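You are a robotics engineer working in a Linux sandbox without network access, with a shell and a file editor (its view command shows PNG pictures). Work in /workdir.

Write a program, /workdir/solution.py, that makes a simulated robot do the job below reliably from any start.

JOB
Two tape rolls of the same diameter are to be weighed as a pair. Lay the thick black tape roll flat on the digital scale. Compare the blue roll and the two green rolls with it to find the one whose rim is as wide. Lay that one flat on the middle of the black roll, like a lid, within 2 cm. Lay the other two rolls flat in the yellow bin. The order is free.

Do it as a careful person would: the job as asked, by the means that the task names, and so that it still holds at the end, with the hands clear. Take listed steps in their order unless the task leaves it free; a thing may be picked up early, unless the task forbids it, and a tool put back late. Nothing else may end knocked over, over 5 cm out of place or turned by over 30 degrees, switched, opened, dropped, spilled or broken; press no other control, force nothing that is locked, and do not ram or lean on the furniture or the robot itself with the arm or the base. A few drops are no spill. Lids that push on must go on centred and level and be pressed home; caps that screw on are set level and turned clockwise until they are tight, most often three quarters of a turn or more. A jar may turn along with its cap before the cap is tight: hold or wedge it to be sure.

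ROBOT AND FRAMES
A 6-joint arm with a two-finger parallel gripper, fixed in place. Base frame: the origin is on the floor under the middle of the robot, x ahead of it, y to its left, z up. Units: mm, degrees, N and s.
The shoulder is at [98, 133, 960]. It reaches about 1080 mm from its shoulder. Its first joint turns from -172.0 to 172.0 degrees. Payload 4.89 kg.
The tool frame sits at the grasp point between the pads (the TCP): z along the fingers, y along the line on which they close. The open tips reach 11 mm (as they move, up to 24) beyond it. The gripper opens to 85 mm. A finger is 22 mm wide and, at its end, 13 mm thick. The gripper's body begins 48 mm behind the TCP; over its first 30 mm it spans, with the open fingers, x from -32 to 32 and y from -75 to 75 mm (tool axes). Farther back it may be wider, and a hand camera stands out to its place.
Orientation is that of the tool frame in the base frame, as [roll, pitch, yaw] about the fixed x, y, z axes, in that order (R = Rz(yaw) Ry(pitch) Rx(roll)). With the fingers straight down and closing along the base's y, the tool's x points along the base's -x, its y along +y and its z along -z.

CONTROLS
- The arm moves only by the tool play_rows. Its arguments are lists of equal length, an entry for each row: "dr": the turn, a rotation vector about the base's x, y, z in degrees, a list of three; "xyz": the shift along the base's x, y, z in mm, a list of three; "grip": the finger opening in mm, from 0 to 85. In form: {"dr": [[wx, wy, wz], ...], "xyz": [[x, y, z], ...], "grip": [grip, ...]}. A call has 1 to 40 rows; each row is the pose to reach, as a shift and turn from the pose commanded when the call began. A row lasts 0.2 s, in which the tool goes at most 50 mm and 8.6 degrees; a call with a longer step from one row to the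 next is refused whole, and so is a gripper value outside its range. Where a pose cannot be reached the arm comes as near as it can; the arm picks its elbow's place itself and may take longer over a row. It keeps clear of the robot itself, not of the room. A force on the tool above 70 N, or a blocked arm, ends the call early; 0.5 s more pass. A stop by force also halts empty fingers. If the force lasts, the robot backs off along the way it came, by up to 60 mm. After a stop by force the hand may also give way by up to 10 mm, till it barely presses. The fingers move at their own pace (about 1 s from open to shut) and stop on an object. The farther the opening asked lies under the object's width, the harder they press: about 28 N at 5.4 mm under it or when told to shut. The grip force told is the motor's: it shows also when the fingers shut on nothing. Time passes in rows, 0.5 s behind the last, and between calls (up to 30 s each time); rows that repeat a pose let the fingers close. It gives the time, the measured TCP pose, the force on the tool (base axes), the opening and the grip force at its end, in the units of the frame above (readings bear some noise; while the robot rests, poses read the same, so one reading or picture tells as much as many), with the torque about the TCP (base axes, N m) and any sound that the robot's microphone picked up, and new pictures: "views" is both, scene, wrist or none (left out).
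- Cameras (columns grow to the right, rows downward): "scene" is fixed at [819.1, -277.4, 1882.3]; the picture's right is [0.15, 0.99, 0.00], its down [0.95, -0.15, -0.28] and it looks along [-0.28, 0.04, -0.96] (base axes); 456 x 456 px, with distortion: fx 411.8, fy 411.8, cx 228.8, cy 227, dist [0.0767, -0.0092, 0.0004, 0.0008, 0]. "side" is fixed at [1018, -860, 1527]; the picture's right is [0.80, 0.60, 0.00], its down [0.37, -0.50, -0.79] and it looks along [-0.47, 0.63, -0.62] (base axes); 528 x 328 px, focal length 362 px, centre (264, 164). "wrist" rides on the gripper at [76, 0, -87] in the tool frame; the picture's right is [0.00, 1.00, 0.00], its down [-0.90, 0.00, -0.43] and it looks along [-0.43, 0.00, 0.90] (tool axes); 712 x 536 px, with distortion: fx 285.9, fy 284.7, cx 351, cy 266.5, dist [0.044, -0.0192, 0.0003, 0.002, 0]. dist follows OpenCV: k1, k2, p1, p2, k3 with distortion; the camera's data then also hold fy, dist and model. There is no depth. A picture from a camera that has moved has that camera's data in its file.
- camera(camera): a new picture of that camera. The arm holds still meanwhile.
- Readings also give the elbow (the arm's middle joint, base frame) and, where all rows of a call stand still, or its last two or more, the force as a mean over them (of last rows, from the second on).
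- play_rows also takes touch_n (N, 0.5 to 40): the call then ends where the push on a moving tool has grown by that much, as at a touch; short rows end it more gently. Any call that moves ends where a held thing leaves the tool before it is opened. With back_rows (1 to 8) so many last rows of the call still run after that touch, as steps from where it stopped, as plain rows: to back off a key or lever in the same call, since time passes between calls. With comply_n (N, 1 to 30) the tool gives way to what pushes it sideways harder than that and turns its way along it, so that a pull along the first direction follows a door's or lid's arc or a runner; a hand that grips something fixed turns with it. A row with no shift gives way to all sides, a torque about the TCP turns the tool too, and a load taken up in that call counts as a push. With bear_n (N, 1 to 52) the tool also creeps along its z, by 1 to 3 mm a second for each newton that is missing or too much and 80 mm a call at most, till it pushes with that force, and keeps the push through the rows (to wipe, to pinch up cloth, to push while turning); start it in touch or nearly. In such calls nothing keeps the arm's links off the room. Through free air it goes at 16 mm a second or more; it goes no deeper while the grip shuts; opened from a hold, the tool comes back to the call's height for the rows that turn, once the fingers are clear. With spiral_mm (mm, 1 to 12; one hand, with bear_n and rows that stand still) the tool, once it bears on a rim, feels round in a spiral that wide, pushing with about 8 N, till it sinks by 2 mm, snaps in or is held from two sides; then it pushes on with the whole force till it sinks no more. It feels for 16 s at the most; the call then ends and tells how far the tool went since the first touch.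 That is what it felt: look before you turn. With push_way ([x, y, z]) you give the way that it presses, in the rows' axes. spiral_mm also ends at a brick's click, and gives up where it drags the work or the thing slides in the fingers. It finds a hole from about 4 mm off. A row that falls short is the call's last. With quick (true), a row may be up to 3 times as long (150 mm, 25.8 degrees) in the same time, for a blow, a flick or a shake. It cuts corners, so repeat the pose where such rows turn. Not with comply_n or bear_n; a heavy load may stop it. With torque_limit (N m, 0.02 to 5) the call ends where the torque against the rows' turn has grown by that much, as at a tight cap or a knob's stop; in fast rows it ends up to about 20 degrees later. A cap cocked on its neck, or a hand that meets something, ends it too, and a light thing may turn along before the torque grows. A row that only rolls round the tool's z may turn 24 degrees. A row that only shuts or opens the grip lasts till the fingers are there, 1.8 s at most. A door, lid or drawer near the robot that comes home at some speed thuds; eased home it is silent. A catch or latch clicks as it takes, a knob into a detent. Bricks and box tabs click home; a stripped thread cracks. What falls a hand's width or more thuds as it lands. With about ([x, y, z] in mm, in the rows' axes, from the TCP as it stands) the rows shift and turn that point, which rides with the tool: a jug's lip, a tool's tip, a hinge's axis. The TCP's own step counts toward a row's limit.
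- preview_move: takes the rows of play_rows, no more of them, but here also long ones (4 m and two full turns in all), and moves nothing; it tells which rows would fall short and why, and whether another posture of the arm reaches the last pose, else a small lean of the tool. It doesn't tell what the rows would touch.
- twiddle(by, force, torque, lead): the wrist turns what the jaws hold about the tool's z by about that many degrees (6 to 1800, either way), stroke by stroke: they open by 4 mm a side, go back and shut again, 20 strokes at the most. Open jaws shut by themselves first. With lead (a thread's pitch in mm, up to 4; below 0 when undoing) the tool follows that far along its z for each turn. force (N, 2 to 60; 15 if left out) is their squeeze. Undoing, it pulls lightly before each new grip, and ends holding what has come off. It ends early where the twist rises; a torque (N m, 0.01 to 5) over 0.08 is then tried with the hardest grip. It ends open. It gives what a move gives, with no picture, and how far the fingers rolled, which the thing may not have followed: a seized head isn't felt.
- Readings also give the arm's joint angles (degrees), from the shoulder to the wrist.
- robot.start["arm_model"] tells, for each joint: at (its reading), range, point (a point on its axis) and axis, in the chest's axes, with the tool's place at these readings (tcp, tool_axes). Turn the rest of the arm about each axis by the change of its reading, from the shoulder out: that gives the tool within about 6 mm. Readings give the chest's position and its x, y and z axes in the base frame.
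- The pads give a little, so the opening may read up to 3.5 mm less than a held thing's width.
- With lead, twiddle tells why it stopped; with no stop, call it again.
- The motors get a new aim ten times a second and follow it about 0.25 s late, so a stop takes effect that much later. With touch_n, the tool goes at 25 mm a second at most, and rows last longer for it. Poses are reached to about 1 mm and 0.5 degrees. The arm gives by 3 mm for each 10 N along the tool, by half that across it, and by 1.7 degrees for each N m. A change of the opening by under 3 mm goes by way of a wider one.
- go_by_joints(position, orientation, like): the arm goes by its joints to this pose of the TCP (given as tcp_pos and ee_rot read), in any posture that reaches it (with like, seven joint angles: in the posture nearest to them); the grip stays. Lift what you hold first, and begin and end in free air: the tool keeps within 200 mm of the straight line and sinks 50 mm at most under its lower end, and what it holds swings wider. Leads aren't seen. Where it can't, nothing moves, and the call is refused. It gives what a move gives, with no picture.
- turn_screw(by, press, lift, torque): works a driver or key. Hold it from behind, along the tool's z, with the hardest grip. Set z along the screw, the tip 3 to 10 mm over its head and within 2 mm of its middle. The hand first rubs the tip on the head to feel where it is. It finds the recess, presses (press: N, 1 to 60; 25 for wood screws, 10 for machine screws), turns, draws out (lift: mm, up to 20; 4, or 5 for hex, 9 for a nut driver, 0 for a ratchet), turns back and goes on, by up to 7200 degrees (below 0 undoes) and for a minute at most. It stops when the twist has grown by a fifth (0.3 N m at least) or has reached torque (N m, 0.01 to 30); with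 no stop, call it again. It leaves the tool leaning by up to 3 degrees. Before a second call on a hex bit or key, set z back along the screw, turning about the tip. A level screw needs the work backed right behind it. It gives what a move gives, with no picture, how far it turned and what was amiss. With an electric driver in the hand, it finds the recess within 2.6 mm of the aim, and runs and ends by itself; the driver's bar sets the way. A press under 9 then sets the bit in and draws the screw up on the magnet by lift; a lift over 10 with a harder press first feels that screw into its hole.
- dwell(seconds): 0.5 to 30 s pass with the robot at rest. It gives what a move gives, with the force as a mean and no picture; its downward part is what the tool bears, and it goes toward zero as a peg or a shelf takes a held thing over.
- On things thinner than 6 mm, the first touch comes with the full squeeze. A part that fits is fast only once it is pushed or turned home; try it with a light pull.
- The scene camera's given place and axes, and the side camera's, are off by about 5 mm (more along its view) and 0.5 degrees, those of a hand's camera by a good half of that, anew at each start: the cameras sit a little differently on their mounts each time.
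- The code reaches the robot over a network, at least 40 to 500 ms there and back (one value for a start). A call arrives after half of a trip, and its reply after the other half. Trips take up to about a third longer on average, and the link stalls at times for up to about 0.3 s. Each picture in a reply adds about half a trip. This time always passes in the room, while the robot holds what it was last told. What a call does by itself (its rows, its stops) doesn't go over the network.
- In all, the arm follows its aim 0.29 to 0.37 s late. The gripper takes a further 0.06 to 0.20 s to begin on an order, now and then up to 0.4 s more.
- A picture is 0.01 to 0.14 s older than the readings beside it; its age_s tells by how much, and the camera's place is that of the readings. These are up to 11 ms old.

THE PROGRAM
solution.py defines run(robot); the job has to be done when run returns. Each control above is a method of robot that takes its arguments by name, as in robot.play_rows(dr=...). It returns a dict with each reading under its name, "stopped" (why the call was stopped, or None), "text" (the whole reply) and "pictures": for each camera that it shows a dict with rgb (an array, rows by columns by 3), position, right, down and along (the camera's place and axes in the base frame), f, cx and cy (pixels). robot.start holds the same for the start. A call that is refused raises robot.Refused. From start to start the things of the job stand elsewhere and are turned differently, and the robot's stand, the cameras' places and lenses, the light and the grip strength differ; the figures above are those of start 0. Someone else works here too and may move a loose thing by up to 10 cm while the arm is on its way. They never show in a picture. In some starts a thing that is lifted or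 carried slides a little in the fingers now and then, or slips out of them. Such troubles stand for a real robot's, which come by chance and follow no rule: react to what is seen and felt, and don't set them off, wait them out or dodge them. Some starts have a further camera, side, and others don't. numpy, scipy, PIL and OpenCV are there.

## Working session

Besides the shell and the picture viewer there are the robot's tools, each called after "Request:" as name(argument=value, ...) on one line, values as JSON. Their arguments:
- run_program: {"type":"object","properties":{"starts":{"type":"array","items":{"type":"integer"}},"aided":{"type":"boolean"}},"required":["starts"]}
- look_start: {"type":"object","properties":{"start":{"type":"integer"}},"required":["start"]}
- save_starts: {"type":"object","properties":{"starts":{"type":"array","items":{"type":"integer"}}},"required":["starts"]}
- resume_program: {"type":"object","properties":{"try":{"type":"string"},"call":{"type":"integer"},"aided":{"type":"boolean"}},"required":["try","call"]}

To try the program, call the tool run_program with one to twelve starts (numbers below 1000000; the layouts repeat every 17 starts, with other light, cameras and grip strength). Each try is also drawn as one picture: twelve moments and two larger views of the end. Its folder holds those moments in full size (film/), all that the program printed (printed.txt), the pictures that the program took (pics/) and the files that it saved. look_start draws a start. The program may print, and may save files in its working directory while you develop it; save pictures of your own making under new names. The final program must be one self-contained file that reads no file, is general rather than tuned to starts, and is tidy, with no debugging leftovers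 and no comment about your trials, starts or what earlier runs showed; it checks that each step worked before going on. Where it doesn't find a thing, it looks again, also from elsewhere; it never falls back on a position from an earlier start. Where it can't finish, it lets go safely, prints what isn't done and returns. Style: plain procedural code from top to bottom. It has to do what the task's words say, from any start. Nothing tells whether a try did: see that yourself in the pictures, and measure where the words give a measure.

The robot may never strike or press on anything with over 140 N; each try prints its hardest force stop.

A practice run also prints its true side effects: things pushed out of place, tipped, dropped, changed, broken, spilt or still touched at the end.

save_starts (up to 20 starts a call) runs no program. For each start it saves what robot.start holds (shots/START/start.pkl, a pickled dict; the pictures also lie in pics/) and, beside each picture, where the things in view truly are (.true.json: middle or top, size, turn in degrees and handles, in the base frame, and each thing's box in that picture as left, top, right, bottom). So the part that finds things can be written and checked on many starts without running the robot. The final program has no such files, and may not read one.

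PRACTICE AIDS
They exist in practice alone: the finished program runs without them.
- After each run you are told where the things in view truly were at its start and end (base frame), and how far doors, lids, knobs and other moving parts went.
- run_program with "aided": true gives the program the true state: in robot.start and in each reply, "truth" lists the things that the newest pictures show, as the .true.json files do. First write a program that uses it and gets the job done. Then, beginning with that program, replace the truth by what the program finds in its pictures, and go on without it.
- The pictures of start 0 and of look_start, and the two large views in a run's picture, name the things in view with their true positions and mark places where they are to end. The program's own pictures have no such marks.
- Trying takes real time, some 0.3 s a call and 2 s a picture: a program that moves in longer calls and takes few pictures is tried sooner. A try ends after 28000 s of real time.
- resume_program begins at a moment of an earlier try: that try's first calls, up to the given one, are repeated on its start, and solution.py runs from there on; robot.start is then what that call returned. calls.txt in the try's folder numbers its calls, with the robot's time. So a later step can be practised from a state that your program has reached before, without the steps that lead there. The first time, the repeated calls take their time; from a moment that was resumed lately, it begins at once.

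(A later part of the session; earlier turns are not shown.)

```bash
cd /workdir && ls && cat mk.sh && wc -l src/*.py && cat src/a_head.py src/b_pics.py
```

```text
__pycache__
dev
mk.sh
pics
runs
shots
solution.py
src
start0
#!/bin/bash
cd /workdir
if [ "$1" = final ]; then cat src/[a-z]_*.py | grep -v '"DEBUG' > solution.py
elif [ "$1" = chaos ]; then (cat src/[a-z]_*.py; echo "CHAOS = $2"; cat dev/chaos.py dev/wrap.py) > solution.py
else cat src/[a-z]_*.py dev/wrap.py > solution.py; fi
python3 -m py_compile solution.py
  109 src/a_head.py
  302 src/b_pics.py
  157 src/c_arm.py
  189 src/d_world.py
  198 src/e_plan.py
  218 src/f_job.py
 1173 total
"""Weighs two tape rolls of the same diameter as a pair and lays the other two in the bin.

All places are in the base frame, in mm and degrees. The hand's attitude is given by two angles:
yaw, the bearing of its camera side, and lean, by which that side is raised.
"""

import itertools
import warnings

import cv2
import numpy as np
from scipy.ndimage import binary_dilation, distance_transform_edt, map_coordinates
from scipy.optimize import least_squares
from scipy.spatial.distance import cdist
from scipy.spatial.transform import Rotation

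COLOURS = ("black", "blue", "green", "green")
ROUGH_BENCH = 850.0                     # only a level to begin the search on; the bench is measured
CARRY_HEIGHT = 135.0                    # of the lowest point of hand and load, over the bench
HOVER = 55.0                            # over a roll, for the last look before gripping it
TOLERANCE = {"scale": 20.0, "black roll": 10.0}
ATTEMPTS = 12                           # for each roll
TOUCH = 5.0                             # N

BIN_RIM = np.array([79.0, 121.5])       # half width and half length, outside
BIN_INSIDE = np.array([71.0, 113.5])
BIN_HEIGHT = 110.0
BIN_FLOOR = 4.0
SCALE_TOP = np.array([85.0, 110.0])     # half width and half length
SCALE_HEIGHT = 18.0
SCALE_BUTTON = np.array([55.0, -87.0])  # from the scale's middle, in its own axes
SCALE_PAN = np.array([0.0, 18.0])

UP = np.array([0.0, 0.0, 1.0])
OPEN = 85.0
CARDBOARD = 3.2                         # thickness of a roll's core
CAMERA_PLACE = np.array([76.0, 0.0, -87.0])
CAMERA_AXES = np.array([[0.0, 1.0, 0.0], [-0.903, 0.0, -0.43], [-0.43, 0.0, 0.903]])
YAWS = np.arange(-100.0, 380, 5)
BIN_LEANS = {14: 0, 11: 0.3, 17: 0.6, 8: 1.5, 20: 2.5, 5: 7, 24: 7, 34: 15, -12: 15}     # leans and their costs
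STACK_LEANS = {0: 0, 8: 1, -8: 1, 16: 2, 24: 4, 32: 6}


class Setback(Exception):
    """A step did not work out and has to be begun again."""


# ---------------------------------------------------------------- geometry

def ramp(value, low, high):
    return np.clip((value - low) / (high - low), 0.0, 1.0)


def length(vectors):
    return np.linalg.norm(vectors, axis=-1)


def unit(degrees):
    angle = np.radians(degrees)
    return np.stack([np.cos(angle), np.sin(angle)], -1)


def bearing(vectors):
    return np.degrees(np.arctan2(vectors[..., 1], vectors[..., 0]))


def at_height(xy, z):
    xy = np.asarray(xy, float)
    return np.concatenate([xy, np.broadcast_to(z, xy.shape[:-1])[..., None]], -1)


def tilt(axis):
    return np.degrees(np.arctan2(length(axis[:2]), axis[2]))


def grid(middle, half, step):
    steps = np.arange(-int(half / step), int(half / step) + 1) * step
    return np.stack(np.meshgrid(middle[0] + steps, middle[1] + steps, indexing="ij"), -1)


def to_base(thing, local):
    return thing["xy"] + local @ unit(thing["yaw"] + np.array([0.0, 90.0]))


def to_local(thing, xy):
    return (xy - thing["xy"]) @ unit(thing["yaw"] + np.array([0.0, 90.0])).T


def on_level(eye, points, z):
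    """Where the rays from the eye through the points meet the level z."""
    return eye + (points - eye) * (z - eye[..., 2:]) / (points[..., 2:] - eye[..., 2:])


def fit_circle(points, tolerance):
    """The circle through most of the points: its middle, its radius and which points are on it."""
    mean = points.mean(0)
    design = np.c_[2 * (points - mean), np.ones(len(points))]
    square = length(points - mean) ** 2
    picks = np.random.default_rng(0).integers(len(points), size=(80, 3))
    fits = np.einsum("nij,nj->ni", np.linalg.pinv(design[picks]), square[picks])
    for _ in range(3):
        radii = np.sqrt(np.abs(fits[:, 2] + length(fits[:, :2]) ** 2))
        off = np.abs(length(points - mean - fits[:, None, :2]) - radii[:, None])
        best = np.argmin(np.minimum(off, tolerance).sum(1))
        middle, radius, on = fits[best, :2] + mean, radii[best], off[best] < tolerance
        fits = np.linalg.lstsq(design[on], square[on], rcond=None)[0][None]
    return middle, radius, on


# ---------------------------------------------------------------- pictures

def make_view(picture, mount=np.zeros(6)):
    """A white-balanced picture with its camera, corrected by the mount's shift and turn."""
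    rgb = picture["rgb"].astype(np.float32)
    some = rgb.reshape(-1, 3)[::7]
    some = some[some.min(1) >= 0.4 * np.percentile(some.min(1), 97)]
    low, high = np.percentile(some.min(1), [40, 88])
    white = np.median(some[(some.min(1) >= low) & (some.min(1) <= high)], axis=0)
    axes = np.array([picture["right"], picture["down"], picture["along"]], float)
    return {"picture": picture,
            "image": rgb / np.maximum(white, 1.0),
            "eye": picture["position"] + mount[:3] @ axes,
            "axes": Rotation.from_rotvec(mount[3:], degrees=True).as_matrix().T @ axes,
            "focal": np.array([picture["f"], picture.get("fy", picture["f"])]),
            "middle": np.array([picture["cx"], picture["cy"]]),
            "dist": picture.get("dist", np.zeros(5))}


def project(view, points):
    local = (points - view["eye"]) @ view["axes"].T
    depth = np.maximum(local[..., 2], 1.0)
    x, y = local[..., 0] / depth, local[..., 1] / depth
    k1, k2, p1, p2, k3 = view["dist"]
    rr = np.minimum(x * x + y * y, 2.6)
    gain = 1 + rr * (k1 + rr * (k2 + rr * k3))
    bent = np.stack([x * gain + 2 * p1 * x * y + p2 * (rr + 2 * x * x),
                     y * gain + 2 * p2 * x * y + p1 * (rr + 2 * y * y)], -1)
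    return bent * view["focal"] + view["middle"]


def sample(view, points, image=None):
    """What the picture shows at a table of points; NaN where they are outside it."""
    pixels = np.clip(project(view, points), -99, 9999).astype(np.float32)
    return cv2.remap(view["image"] if image is None else image, pixels, None, cv2.INTER_LINEAR,
                     borderMode=cv2.BORDER_CONSTANT, borderValue=(np.nan,) * 4)


def coolness(rgb):
    return (rgb[..., 1:].max(-1) - rgb[..., 0]) / (rgb.max(-1) + 0.03)


def warmth(rgb):
    return (rgb[..., 0] - rgb[..., 2]) / (rgb.max(-1) + 0.01)


def yellowness(rgb):
    return np.maximum(rgb[..., :2].min(-1) - rgb[..., 2], 0)


def tape_mask(rgb):
    dark = ramp(rgb.max(-1), 0.68, 0.54) * ramp(warmth(rgb), 0.3, 0.18)
    return np.nan_to_num(np.maximum(dark, ramp(coolness(rgb), 0.06, 0.16))).astype(np.float32)


def steepest(profiles, steps, either_way=False):
    """Place and slope of the steepest rise in each row of profiles."""
    slope = cv2.GaussianBlur(np.gradient(profiles, axis=1), (7, 1), 0)
    slope = np.nan_to_num(np.abs(slope) if either_way else slope, nan=-1)
    peak = np.clip(slope.argmax(1), 1, len(steps) - 2)
    before, top, after = (slope[np.arange(len(slope)), peak + k] for k in (-1, 0, 1))
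    shift = np.clip(0.5 * (before - after) / np.minimum(before - 2 * top + after, -1e-9), -1, 1)
    step = steps[1] - steps[0]
    return steps[peak] + shift * step, np.where((top >= before) & (top >= after), top, 0) / step


# ---------------------------------------------------------------- finding the rolls

def along_spokes(view, middle, spokes, radii, z):
    return sample(view, at_height(middle + spokes[:, None] * radii[:, None], z))


def rough_core_edge(view, middle, spokes, core, z):
    """On each spoke, the radius from which the tape's colour holds."""
    steps = core * np.linspace(0.6, 1.7, 56)
    rgb = along_spokes(view, middle, spokes, steps, z)
    tape = np.nanmedian(rgb[:, 26:34].reshape(-1, 3), axis=0)
    shade = np.clip(rgb @ tape / (tape @ tape), 0.65, 1.35 if tape.mean() < 0.45 else 1.0)[..., None]
    unlike = np.abs(rgb - shade * tape).max(-1) + 0.7 * np.maximum(warmth(rgb) - max(warmth(tape), -0.45), 0)
    unlike = ramp(np.nan_to_num(unlike, nan=0.16), 0.08, 0.24)
    fall = np.stack([unlike[:, i - 3:i].mean(1) - unlike[:, i:i + 12].mean(1) for i in range(3, 42)], 1)
    return steps[3 + fall.argmax(1)], fall.max(1) > 0.4


def measure_ring(view, middle, core, z):
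    """Fits the circle between a roll's tape and its cardboard core, as it shows on the level z."""
    spokes = unit(np.arange(0, 360, 5.0))
    pixel = length(at_height(middle, z) - view["eye"]) / view["focal"][0]
    for rough in (True, True, False, False):
        if rough:
            radii, good = rough_core_edge(view, middle, spokes, core, z)
            radii = radii - 0.5 * pixel
        else:
            steps = core + np.linspace(-1, 1, 21) * (1.6 + 0.7 * pixel)
            radii, slope = steepest(-along_spokes(view, middle, spokes, steps, z)[..., 0], steps)
            good = slope * max(pixel, 0.8) > 0.03
        if good.sum() < 30:
            return None
        tolerance = (1.2 if rough else 0.5) + 0.3 * pixel
        edge = middle + spokes[good] * radii[good, None]
        middle, core, on = fit_circle(edge, tolerance)
        if on.sum() < 30 or not 14 < core < 110:
            return None

    spokes = spokes[good][on]
    steps = core + np.array([-CARDBOARD / 2, 0.14 * core, 0.24 * core])
    shades = np.nanmedian(along_spokes(view, middle, spokes, steps, z), axis=0)
    card, tape = shades[0], shades[1:].mean(0)
    if not (tape_mask(tape) > 0.5 and card[0] > tape[0] + 0.08 and warmth(card) > warmth(tape) + 0.04):
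        return None
    colour = "black" if coolness(tape) < 0.14 else "blue" if tape[2] > tape[1] else "green"

    rim = np.nan
    far_side = spokes[spokes @ (middle - view["eye"][:2]) > 0]
    if len(far_side) > 8:
        steps = core * np.linspace(1.15, 2.1, 80)
        unlike = np.abs(along_spokes(view, middle, far_side, steps, z) - tape).max(-1)
        rim = np.median(steepest(np.minimum(unlike, 0.5), steps)[0])
    return {"colour": colour, "point": at_height(middle, z), "core": core, "rim": rim,
            "edge": at_height(edge[on], z), "cover": len(spokes) / 72, "view": view}


def find_rings(view, middle, half, z):
    """The top faces of all flat-lying rolls in a square, as they show on the level z."""
    step = 2.0
    cells = grid(middle, half, step)
    mask = tape_mask(sample(view, at_height(cells, z)))
    best, size = np.zeros_like(mask), np.zeros_like(mask)
    for core in 15 * 1.09 ** np.arange(19):
        radius = length(grid((0, 0), 1.4 * core, step)) / core
        tape, hole = (radius > 1.05) & (radius < 1.33), (radius > 0.68) & (radius < 0.95)
        score = cv2.filter2D(mask, -1, tape / tape.sum() - hole / hole.sum())
        size[score > best] = core
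        best = np.maximum(best, score)
    peaks = np.argwhere((best > 0.36) & (best == cv2.dilate(best, np.ones((15, 15)))))
    rings = []
    for i, j in sorted(peaks, key=lambda peak: -best[tuple(peak)])[:25]:
        ring = measure_ring(view, cells[i, j], size[i, j], z)
        if ring and all(length(ring["point"] - other["point"]) > ring["core"] for other in rings):
            rings.append(ring)
    return rings


def ring_place(ring, core):
    """Where the top face is, if the core truly has this radius."""
    eye = ring["view"]["eye"]
    return eye + (ring["point"] - eye) * core / ring["core"]


def triangulate(rings, core):
    """The middle and the upward axis of the top face that these rings show."""
    eyes = np.concatenate([np.broadcast_to(ring["view"]["eye"], ring["edge"].shape) for ring in rings])
    rays = np.concatenate([ring["edge"] for ring in rings]) - eyes

    def misfit(x):
        axis = np.r_[x[3:], 1.0]
        hits = eyes + rays * ((x[:3] - eyes) @ axis / (rays @ axis))[:, None]
        return np.r_[length(hits - x[:3]) - core, 2 * x[3:]]

    x = least_squares(misfit, np.r_[ring_place(rings[0], core), 0, 0], loss="soft_l1", f_scale=0.4).x
    return x[:3], np.r_[x[3:], 1.0] / length(np.r_[x[3:], 1.0])


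def foot_level(view, roll):
    """The level at which the roll's side ends on the bench, where the view shows that side."""
    toward = view["eye"][:2] - roll["top"][:2]
    if length(toward) < roll["rim"] + 100:
        return np.nan
    depths = np.linspace(8, 70, 63)
    side = at_height(roll["top"][:2] + roll["rim"] * unit(bearing(toward) + np.linspace(-30, 30, 13)), roll["top"][2])
    rgb = sample(view, side[:, None] - depths[:, None] * UP)
    depth, slope = steepest(np.minimum(rgb[..., 0], 0.8), depths)
    return roll["top"][2] - np.median(depth[slope > 0.02]) if (slope > 0.02).sum() > 6 else np.nan


def group(rings, belong_together):
    groups = []
    for ring in rings:
        home = next((g for g in groups if g[-1]["colour"] == ring["colour"] and belong_together(g[-1], ring)), None)
        if home is None:
            groups.append([ring])
        else:
            home.append(ring)
    return groups


def adjust(groups):
    """Solves for the hand camera's mount error together with each roll's top and core radius."""
    owner = np.concatenate([[k] * len(rings) for k, rings in enumerate(groups)])
    rings = sum(groups, [])
    eyes, axes = (np.array([ring["view"][key] for ring in rings]) for key in ("eye", "axes"))
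    points, cores, cover = (np.array([ring[key] for ring in rings]) for key in ("point", "core", "cover"))
    rays = np.einsum("nij,nj->ni", axes, points - eyes)

    def misfit(x):
        turned = rays @ Rotation.from_rotvec(x[3:6], degrees=True).as_matrix().T
        eye, ray = eyes + x[:3] @ axes, np.einsum("ni,nij->nj", turned, axes)
        tops = x[6:].reshape(-1, 4)[owner]
        scale = (tops[:, 2] - eye[:, 2]) / ray[:, 2]
        off = np.c_[(eye + ray * scale[:, None] - tops[:, :3])[:, :2], cores * scale - tops[:, 3]]
        return np.r_[x[:3] / 6, x[3:6] / 0.6, (off * cover[:, None] ** 2).ravel() / 0.4]

    guess = np.concatenate([np.zeros(6)] + [np.r_[g[-1]["point"], g[-1]["core"]] for g in groups])
    fit = least_squares(misfit, least_squares(misfit, guess, loss="soft_l1").x, loss="cauchy", f_scale=2)
    return fit.x[:6], fit.x[6:].reshape(-1, 4)


# ---------------------------------------------------------------- finding the bin and the scale

def bin_evidence(rgb, step):
    """For each cell, how well the rim of an unturned bin fits around it."""
    yellow = np.nan_to_num(yellowness(rgb))
    sides = []
    for axis, sign in itertools.product((0, 1), (-1, 1)):
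        fall = ramp(-sign * np.gradient(yellow, axis=axis), 0.02, 0.1)
        sides.append(side_mean(fall, BIN_RIM, axis, sign, step))
    inside = cv2.blur(ramp(yellow, 0.1, 0.25), tuple(int(2 * half / step) for half in BIN_INSIDE[::-1]))
    return np.mean(sides, axis=0) * np.minimum(inside / 0.7, 1)


def scale_evidence(rgb, step):
    """For each cell, how well an unturned scale fits: outline, dark button and a bare pan."""
    grey = np.log(rgb.mean(-1) + 0.1)
    slopes = np.nan_to_num(np.abs(np.gradient(grey)))
    sides = [side_mean(ramp(slopes[axis] - slopes[1 - axis], 0.003, 0.025), SCALE_TOP, axis, sign, step)
             for axis, sign in itertools.product((0, 1), (-1, 1))]
    clutter = np.nan_to_num(ramp(slopes.max(0), 0.03, 0.06) + ramp(np.ptp(rgb, axis=-1), 0.18, 0.3), nan=0.3)
    clutter = cv2.blur((clutter + np.nan_to_num(ramp(grey, -1.0, -1.4))).astype(np.float32), (int(130 / step),) * 2)
    grey = np.nan_to_num(grey)
    spot = cv2.blur(grey, (int(14 / step),) * 2)
    around = cv2.blur(grey, (int(34 / step),) * 2)
    button = cv2.dilate(ramp(around - spot, 0.05, 0.2), np.ones((3, 3)))
    return (0.7 * np.mean(sides, axis=0) + 0.3 * shifted(button, SCALE_BUTTON / step)
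            - 1.5 * shifted(clutter, SCALE_PAN / step))


def shifted(image, offset):
    return np.roll(image, -np.round(offset).astype(int), axis=(0, 1))


def side_mean(image, half, axis, sign, step):
    """For each cell, the mean of the image along one side of a rectangle around it."""
    along = int(2 * (half[1 - axis] - 15) / step)
    mean = cv2.blur(cv2.dilate(image, np.ones((2, 2))), (along, 1) if axis == 0 else (1, along))
    return shifted(mean, np.eye(2)[axis] * sign * half[axis] / step)


def search_outline(view, middle, half, z, evidence):
    """The place and turn in a square at which the evidence for a thing with its top at z is best."""
    step = 3.0
    cells = grid(middle, half, step)
    rgb = sample(view, at_height(cells, z))
    centre = len(cells) // 2
    best = {"score": -np.inf}
    for yaw in range(0, 360, 4):
        turn = cv2.getRotationMatrix2D((centre, centre), -yaw, 1.0)
        score = evidence(cv2.warpAffine(rgb, turn, rgb.shape[:2], borderValue=(np.nan,) * 4), step)
        if score.max() > best["score"]:
            cell = np.array(np.unravel_index(score.argmax(), score.shape))
            xy = to_base({"xy": np.asarray(middle), "yaw": yaw}, (cell - centre) * step)
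            best = {"xy": xy, "yaw": float(yaw), "top": z, "score": score.max()}
    return best


def fit_outline(views, thing, name):
    """Fits the bin's mouth or the scale's top to the edges near it; None where too little shows."""
    half = BIN_INSIDE if name == "bin" else SCALE_TOP
    normals = np.repeat([[-1.0, 0.0], [1.0, 0.0], [0.0, -1.0], [0.0, 1.0]], 20, axis=0)
    along = np.abs(normals[:, ::-1]) * (half - 22) * np.tile(np.linspace(-1, 1, 20), 4)[:, None]
    places = normals * half + along
    for reach in (16.0, 8.0, 5.0):
        steps = np.linspace(-reach, reach, 33)
        lines = at_height(to_base(thing, places[:, None] + normals[:, None] * steps[:, None]), thing["top"])
        points, index = [], []
        for view in views:
            rgb = sample(view, lines)
            good = np.nan_to_num(rgb.max(-1))[:, [0, -1]].min(1) > 0.22
            if name == "bin":
                off, slope = steepest(rgb[..., 1] * ramp(yellowness(rgb), 0.1, 0.3), steps)
                good &= (slope > 0.015) & (yellowness(rgb[:, 0]) > 0.2)
            else:
                off, slope = steepest(np.log(rgb.mean(-1) + 0.1), steps, either_way=True)
                good &= slope > 0.008
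            points.extend(to_base(thing, places + normals * off[:, None])[good])
            index.extend(np.flatnonzero(good))
        if len(index) < 16:
            return None
        start = np.r_[thing["xy"], thing["yaw"]]

        def misfit(x):
            local = to_local({"xy": x[:2], "yaw": x[2]}, np.array(points))
            return np.r_[((local - places[index]) * normals[index]).sum(1), 0.03 * (x - start)]

        x = least_squares(misfit, start, loss="cauchy", f_scale=reach / 5).x
        thing = {"xy": x[:2], "yaw": x[2], "top": thing["top"]}
    on = np.abs(misfit(x)[:-3]) < (1.8 if name == "bin" else 2.5)
    counts = np.bincount(np.array(index)[on] // 20, minlength=4)
    if on.mean() < 0.55 or min(counts[:2].sum(), counts[2:].sum()) < 6:
        return None
    return thing
```

```bash
cd /workdir && cat src/c_arm.py src/d_world.py
```

```text
# ---------------------------------------------------------------- the arm

def tool_axes(yaw, lean):
    """The tool's x, y and z as columns."""
    yaw, lean = np.broadcast_arrays(yaw, lean)
    heading, slant = unit(yaw), unit(lean)
    x = at_height(heading * slant[..., :1], slant[..., 1])
    z = at_height(heading * slant[..., 1:], -slant[..., 0])
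    return np.stack([x, np.cross(z, x), z], -1)


def make_arm(robot):
    """The arm's state, with the lengths of its links taken from its model."""
    model = robot.start["arm_model"]
    points, axes = np.array(model["point"]), np.array(model["axis"])
    arm = {"robot": robot, "mount": np.zeros(6), "grip": OPEN, "bench": ROUGH_BENCH, "hold": None,
           "root": points[0] + robot.start["chest position"],
           "span": length(np.cross(points[[3, 4]] - points[[1, 3]], axes[1])).sum(),
           "aside": (points[5] - points[0]) @ axes[1],
           "wrist": length(np.cross(points[6] - points[5], axes[6])),
           "hand": (model["tcp"] - points[5]) @ axes[6]}
    take_readings(arm, robot.start)
    arm["home"] = (arm["tcp"], arm["yaw"], arm["lean"])
    return arm


def take_readings(arm, reply):
    turn = Rotation.from_euler("xyz", reply["ee_rot"], degrees=True)
    side = turn.as_matrix()[:, 0]
    wound = reply["joint angles"][0] + 180 - reply["joint angles"][-1]
    arm.update(tcp=np.array(reply["tcp_pos"], float), turn=turn, width=reply["grip_width"],
               yaw=wound + (bearing(side) - wound + 180) % 360 - 180, lean=np.degrees(np.arcsin(side[2])))


def posture(arm, tcp, yaw, lean):
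    """How far the arm is stretched (1: straight) and how far its last joint is rolled."""
    along = tool_axes(yaw, lean)[..., 2]
    wrist = tcp - arm["hand"] * along - arm["root"]
    swing = bearing(wrist) - np.degrees(np.arcsin(np.minimum(arm["aside"] / length(wrist[..., :2]), 1)))
    shoulder = at_height(unit(swing + 90), 0.0)
    link = np.cross(along, shoulder)
    forearm_end = wrist - arm["wrist"] * link / length(link)[..., None] - arm["aside"] * shoulder
    return length(forearm_end) / arm["span"], swing + 180 - yaw


def reachable(arm, tcp, yaw, lean):
    stretch, roll = posture(arm, tcp, yaw, lean)
    return (stretch < 0.99) & (stretch > 0.35) & (np.abs(roll) < 162)


def pulled_in(arm, tcp, yaw, lean):
    """The nearest place toward the robot that the arm reaches."""
    places = tcp - np.arange(0.0, 400)[:, None] * at_height(unit(bearing(tcp - arm["root"])), 0.0)
    return places[np.argmax(posture(arm, places, yaw, lean)[0] < 0.992)]


def play(arm, poses, **options):
    """Runs through poses of (tcp, yaw, lean) in one call and returns the reply."""
    turns = [Rotation.from_matrix(tool_axes(yaw, lean)) * arm["turn"].inv() for _, yaw, lean in poses]
    reply = arm["robot"].play_rows(dr=[turn.as_rotvec(degrees=True).tolist() for turn in turns],
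                                   xyz=[(tcp - arm["tcp"]).tolist() for tcp, _, _ in poses],
                                   grip=[float(arm["grip"])] * len(poses), **options)
    take_readings(arm, reply)
    if arm["hold"] and (arm["width"] < arm["hold"]["width"] - 7 or "left the tool" in (reply["stopped"] or "")):
        roll = arm["hold"]["roll"]
        roll["top"] = at_height(held_top(arm)[:2], arm["bench"] + roll["height"])
        arm["grip"], arm["hold"] = arm["hold"]["release"], None
        raise Setback(f"the {roll['colour']} roll slipped out of the fingers")
    return reply


def held_top(arm):
    return arm["tcp"] + arm["turn"].apply(arm["hold"]["top"])


def move(arm, tcp, yaw=None, lean=None):
    """Goes straight through free air, starting and stopping gently."""
    start = np.r_[arm["tcp"], arm["yaw"], arm["lean"]]
    way = np.r_[tcp, arm["yaw"] if yaw is None else yaw, arm["lean"] if lean is None else lean] - start
    step, turn = (30.0, 6.5) if arm["hold"] else (42.0, 7.5)
    rows = 1.5 * max(length(way[:3]) / step, length(way[3:]) / turn) + 1
    legs = int(np.ceil(rows / 32))
    for leg in range(legs):
        share = np.linspace(0, 1, int(np.ceil(rows / legs)) + 1)[1:]
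        states = start + way * (leg + np.r_[share * share * (3 - 2 * share), 1])[:, None] / legs
        reply = play(arm, [(pulled_in(arm, state[:3], *state[3:]), *state[3:]) for state in states])
        if reply["stopped"]:
            raise Setback("a move was stopped: " + reply["stopped"])


def rise(arm):
    """Goes straight up until hand and load pass over everything on the bench."""
    below = max(25.0, arm["tcp"][2] - held_top(arm)[2] + arm["hold"]["roll"]["height"]) if arm["hold"] else 25.0
    z = arm["bench"] + CARRY_HEIGHT + below
    if arm["tcp"][2] < z - 5:
        move(arm, at_height(arm["tcp"][:2], z))
    return z


def travel(arm, tcp, yaw, lean):
    """Goes to the place, or to over it if it lies lower than the height for carrying."""
    z = rise(arm)
    move(arm, at_height(tcp[:2], max(tcp[2], z)), yaw, lean)


def feel(arm, tcp, yaw, lean, step):
    """Goes straight to the place, but stops at a touch; tells whether it was stopped."""
    rows = int(np.clip(length(tcp - arm["tcp"]) / step, 2, 38))
    places = np.linspace(arm["tcp"], tcp, rows + 1)[1:]
    reply = play(arm, [(pulled_in(arm, place, yaw, lean), yaw, lean) for place in places], touch_n=TOUCH)
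    return bool(reply["stopped"])


def set_grip(arm, opening):
    arm["grip"] = float(np.clip(opening, 0, OPEN))
    still = [[0.0, 0.0, 0.0]] * 3
    take_readings(arm, arm["robot"].play_rows(dr=still, xyz=still, grip=[arm["grip"]] * 3))


def hand_view(arm):
    return make_view(arm["robot"].camera(camera="wrist")["pictures"]["wrist"], arm["mount"])


def scene_view(arm):
    return make_view(arm["robot"].camera(camera="scene")["pictures"]["scene"])


def look_at(arm, spot, offset=(0.0, 0.0), height=330.0, yaw=None):
    """Brings the hand camera over the spot, shifted by the offset, and takes a picture of it."""
    spot = at_height(spot[:2], arm["bench"])
    yaws, leans, pulls = np.meshgrid(np.arange(-100.0, 380, 10), np.arange(0.0, 36, 5), np.arange(0.0, 500, 20))
    inward = -unit(bearing(spot - arm["root"]))
    eyes = at_height(spot[:2] + offset + pulls[..., None] * inward, spot[2] + height)
    axes = tool_axes(yaws, leans)
    places = eyes - axes @ CAMERA_PLACE
    seen = np.einsum("...i,...ij->...j", spot - eyes, axes) @ CAMERA_AXES.T
    across, down = (np.degrees(np.arctan2(seen[..., k], seen[..., 2])) for k in (0, 1))
    cost = (np.abs(yaws - (arm["yaw"] if yaw is None else yaw)) / 40 + pulls / 15
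            + ((down + 17) / 7) ** 2 + (across / 25) ** 2)
    cost[~reachable(arm, places, yaws, leans)] = np.inf
    best = np.unravel_index(cost.argmin(), cost.shape)
    travel(arm, places[best], yaws[best], leans[best])
    return hand_view(arm)


def look_around(arm, spot):
    """Three pictures of the spot, from different sides."""
    inward = bearing(arm["root"][:2] - spot[:2])
    return [look_at(arm, spot, 100 * unit(inward + turn)) for turn in (0.0, 115.0, -115.0)]


def look_aslant(arm, spot):
    """Two pictures of the spot from low down, which show how tall things are."""
    inward = bearing(arm["root"][:2] - spot[:2])
    return [look_at(arm, spot, 235 * unit(inward + turn), 280) for turn in (-35.0, 45.0)]


# ---------------------------------------------------------------- knowing where things are

def aim_point(view, z):
    return on_level(view["eye"], view["eye"] + view["axes"][2], z)[:2]


def overview(arm):
    """A picture from the scene camera, with the arm out of its way."""
    travel(arm, *arm["home"])
    return scene_view(arm)


def sweep_spots(arm, middle):
    """Spots from which the hand camera covers the work area, the nearest to the middle first."""
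    spots = grid(middle, 440, 220).reshape(-1, 2)
    spots = spots[np.abs(length(spots - arm["root"][:2]) - 720) < 260]
    return spots[np.argsort(length(spots - middle))][:10]


def find_station(arm, world, name, view=None):
    """Finds the bin or the scale: first roughly, then from close above."""
    height, evidence = (BIN_HEIGHT, bin_evidence) if name == "bin" else (SCALE_HEIGHT, scale_evidence)
    z = arm["bench"] + height
    searches = itertools.chain(
        [(view, world["middle"], 600)] if view else [],
        ((overview(arm), world["middle"], 600) for _ in range(1)),
        ((look_at(arm, spot, height=480), spot, 330) for spot in sweep_spots(arm, world["middle"])))
    for wide_view, middle, reach in searches:
        rough = search_outline(wide_view, middle, reach, z, evidence)
        if rough["score"] < 0.72:
            continue
        views = [look_at(arm, rough["xy"], side * unit(rough["yaw"] + 90), 380) for side in (-45, 45)]
        near = search_outline(views[0], rough["xy"], 210, z, evidence)
        for guess in ([near] if near["score"] > 0.8 else []) + [rough]:
            thing = fit_outline(views, guess, name)
            if thing:
                world[name] = thing
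                return
    raise Setback(f"the {name} is not found")


def pick_out(groups):
    """Of the groups seen from two places or more, the last seen for each roll of the job."""
    groups = sorted((g for g in groups if len(g) >= 2), key=lambda g: (-g[-1]["when"], -len(g)))
    return [g for colour in dict.fromkeys(COLOURS)
            for g in [g for g in groups if g[0]["colour"] == colour][:COLOURS.count(colour)]]


def survey(arm, world):
    """Finds and measures the rolls and the bench, and corrects the hand camera's mount on the way."""
    level = ROUGH_BENCH + 25
    scene = overview(arm)
    world["middle"] = aim_point(scene, level)
    spots = [ring["point"][:2] for ring in find_rings(scene, world["middle"], 650, level) if ring["cover"] > 0.6]
    middle = np.mean(spots, axis=0) if spots else world["middle"]
    inward = bearing(arm["root"][:2] - middle)
    views, rings = [], []

    def note(view, spot):
        views.append(view)
        rings.extend(dict(ring, when=len(views)) for ring in find_rings(view, spot, 400, level) if ring["cover"] > 0.6)
        return group(rings, lambda a, b: length(a["point"] - b["point"]) < 15 + 1.2 * a["core"])

    for turn, shift in ((100, 100), (10, 120), (-60, -100), (-140, 110), (-140, -130)):
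        groups = note(look_at(arm, middle, shift * unit(inward + turn), 390, inward + turn), middle)
    for spot in itertools.chain(spots, sweep_spots(arm, world["middle"])):
        sure = [g for g in pick_out(groups) if len(g) >= 3]
        if len(sure) == len(COLOURS):
            break
        if all(length(g[-1]["point"][:2] - spot) > 45 for g in sure):
            for view in look_around(arm, spot):
                groups = note(view, spot)
    groups = pick_out(groups)
    if len(groups) < len(COLOURS):
        raise Setback("not all four rolls are found")

    mount, tops = adjust(groups)
    print("DEBUG mount", mount.round(2), [len(g) for g in groups])
    rolls = [{"colour": g[0]["colour"], "top": top[:3], "axis": UP, "core": top[3],
              "rim": top[3] * np.nanmedian([ring["rim"] / ring["core"] for ring in g])} for g, top in zip(groups, tops)]
    bench = np.nanmedian([foot_level(make_view(view["picture"], mount), roll) for view in views for roll in rolls])
    if not np.isfinite(bench + sum(roll["rim"] for roll in rolls)):
        raise Setback("the rolls could not be measured")
    for roll in rolls:
        roll["height"] = roll["top"][2] - bench
    arm.update(mount=mount, bench=bench)
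    world.update(rolls=rolls, scene=scene)


def sightings(views, roll, spot, half, tilts=(0,)):
    """Top and axis of all rolls like this one that the views show near the spot, the nearest first.

    A roll that lies aslant is found by tipping the cameras about the spot until it seems level.
    """
    pivot = at_height(spot[:2], roll["top"][2])
    found = []
    for angle in tilts:
        for side in np.linspace(0, 360, int(np.ceil(24 * np.sin(np.radians(angle)) ** 0.7)) or 1, endpoint=False):
            turn = Rotation.from_rotvec(at_height(angle * unit(side), 0.0), degrees=True)
            tipped = [dict(view, eye=pivot + turn.apply(view["eye"] - pivot), axes=turn.apply(view["axes"]))
                      for view in views]
            rings = [dict(ring, place=ring_place(ring, roll["core"])) for view in tipped
                     if view["eye"][2] > pivot[2] + 50 for ring in find_rings(view, pivot, half, pivot[2])]
            rings = [ring for ring in rings if ring["colour"] == roll["colour"] and abs(ring["place"][2] - pivot[2]) < 100]
            for rings in group(rings, lambda a, b: length(a["place"] - b["place"]) < 16):
                top, axis = triangulate(rings, roll["core"])
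                found.append({"top": pivot + turn.inv().apply(top - pivot), "axis": turn.inv().apply(axis),
                              "cover": sum(ring["cover"] for ring in rings) / len(views)})
    found.sort(key=lambda seen: -seen["cover"])
    found = [seen for k, seen in enumerate(found) if all(length(seen["top"] - other["top"]) > 45 for other in found[:k])]
    return sorted(found, key=lambda seen: length(seen["top"][:2] - spot[:2]))


def in_bin(world, xy):
    return bool((np.abs(to_local(world["bin"], xy[:2])) < BIN_INSIDE).all())


def candidates(world, views, roll, spot, half, tilts=(0,)):
    """The sightings that are not known to be of another roll of the same colour."""
    twins = [other["top"] for other in world["rolls"] if other is not roll and other["colour"] == roll["colour"]]
    return [seen for seen in sightings(views, roll, spot, half, tilts)
            if all(length(seen["top"] - twin) > 17 for twin in twins)]


def locate(arm, world, roll):
    """Looks for the roll where it was, then all over the bench; returns close pictures of it."""

    def leads():
        yield roll["top"]
        yield from (seen["top"] for seen in candidates(world, [overview(arm)], roll, world["middle"], 650))
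        for spot in sweep_spots(arm, roll["top"][:2]):
            views = [look_at(arm, spot, height=420)]
            yield from (seen["top"] for seen in candidates(world, views, roll, spot, 330, tilts=(0, 25)))

    for spot in leads():
        for _ in range(3):
            views = look_around(arm, spot)
            found = candidates(world, views, roll, spot, 220)
            if not found or (found[0]["cover"] < 0.6 and length(found[0]["top"][:2] - spot[:2]) < 30):
                found = candidates(world, views, roll, spot, 160, tilts=(0, 14, 28, 42, 56))
            if not found:
                break
            roll.update(top=found[0]["top"], axis=found[0]["axis"])
            print("DEBUG located", roll["colour"], roll["top"].round(1), "tilt %.1f cover %.2f" % (tilt(roll["axis"]), found[0]["cover"]))
            if length(roll["top"][:2] - spot[:2]) < 30:
                return views
            spot = roll["top"]
    roll["attempts"] += ATTEMPTS // 3
    raise Setback(f"the {roll['colour']} roll is not found")


def goal_top(arm, world, roll):
    """Where the roll's top is to end; in the bin, only its level counts."""
    if roll["goal"] == "scale":
        return at_height(to_base(world["scale"], SCALE_PAN), world["scale"]["top"] + roll["height"])
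    if roll["goal"] == "black roll":
        return world["rolls"][0]["top"] + roll["height"] * UP
    return at_height(world["bin"]["xy"], arm["bench"] + BIN_FLOOR + roll["height"])


def lies_right(arm, world, roll):
    """Whether the roll lies flat at its goal; in the bin, it may also lie flat on the other one."""
    off = roll["top"] - goal_top(arm, world, roll)
    if roll["goal"] == "bin":
        placed = in_bin(world, roll["top"])
        levels = [0.0] + [other["height"] for other in world["rolls"] if other is not roll and other["goal"] == "bin"]
    else:
        placed, levels = length(off[:2]) < TOLERANCE[roll["goal"]], [0.0]
    return placed and any(abs(off[2] - level) < 6 for level in levels) and tilt(roll["axis"]) < 7


def covered(world, roll):
    return any(length(other["top"][:2] - roll["top"][:2]) < other["rim"] + roll["rim"] - 10
               for other in world["rolls"] if other["done"] and other["top"][2] > roll["top"][2] + 10)


def check_roll(arm, world, roll):
    """Notes whether the roll lies right, by a picture from above or, if that leaves a doubt, by more."""
    found = candidates(world, [look_at(arm, roll["top"], height=280)], roll, roll["top"], 130)
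    print("DEBUG confirm", roll["colour"], [(s["top"].round(1), tilt(s["axis"]).round(1), round(s["cover"], 2)) for s in found])
    roll["done"] = False
    if found and found[0]["cover"] > 0.8:
        roll.update(top=found[0]["top"], axis=found[0]["axis"])
        roll["done"] = lies_right(arm, world, roll)
    if not roll["done"]:
        locate(arm, world, roll)
        roll["done"] = lies_right(arm, world, roll)
```

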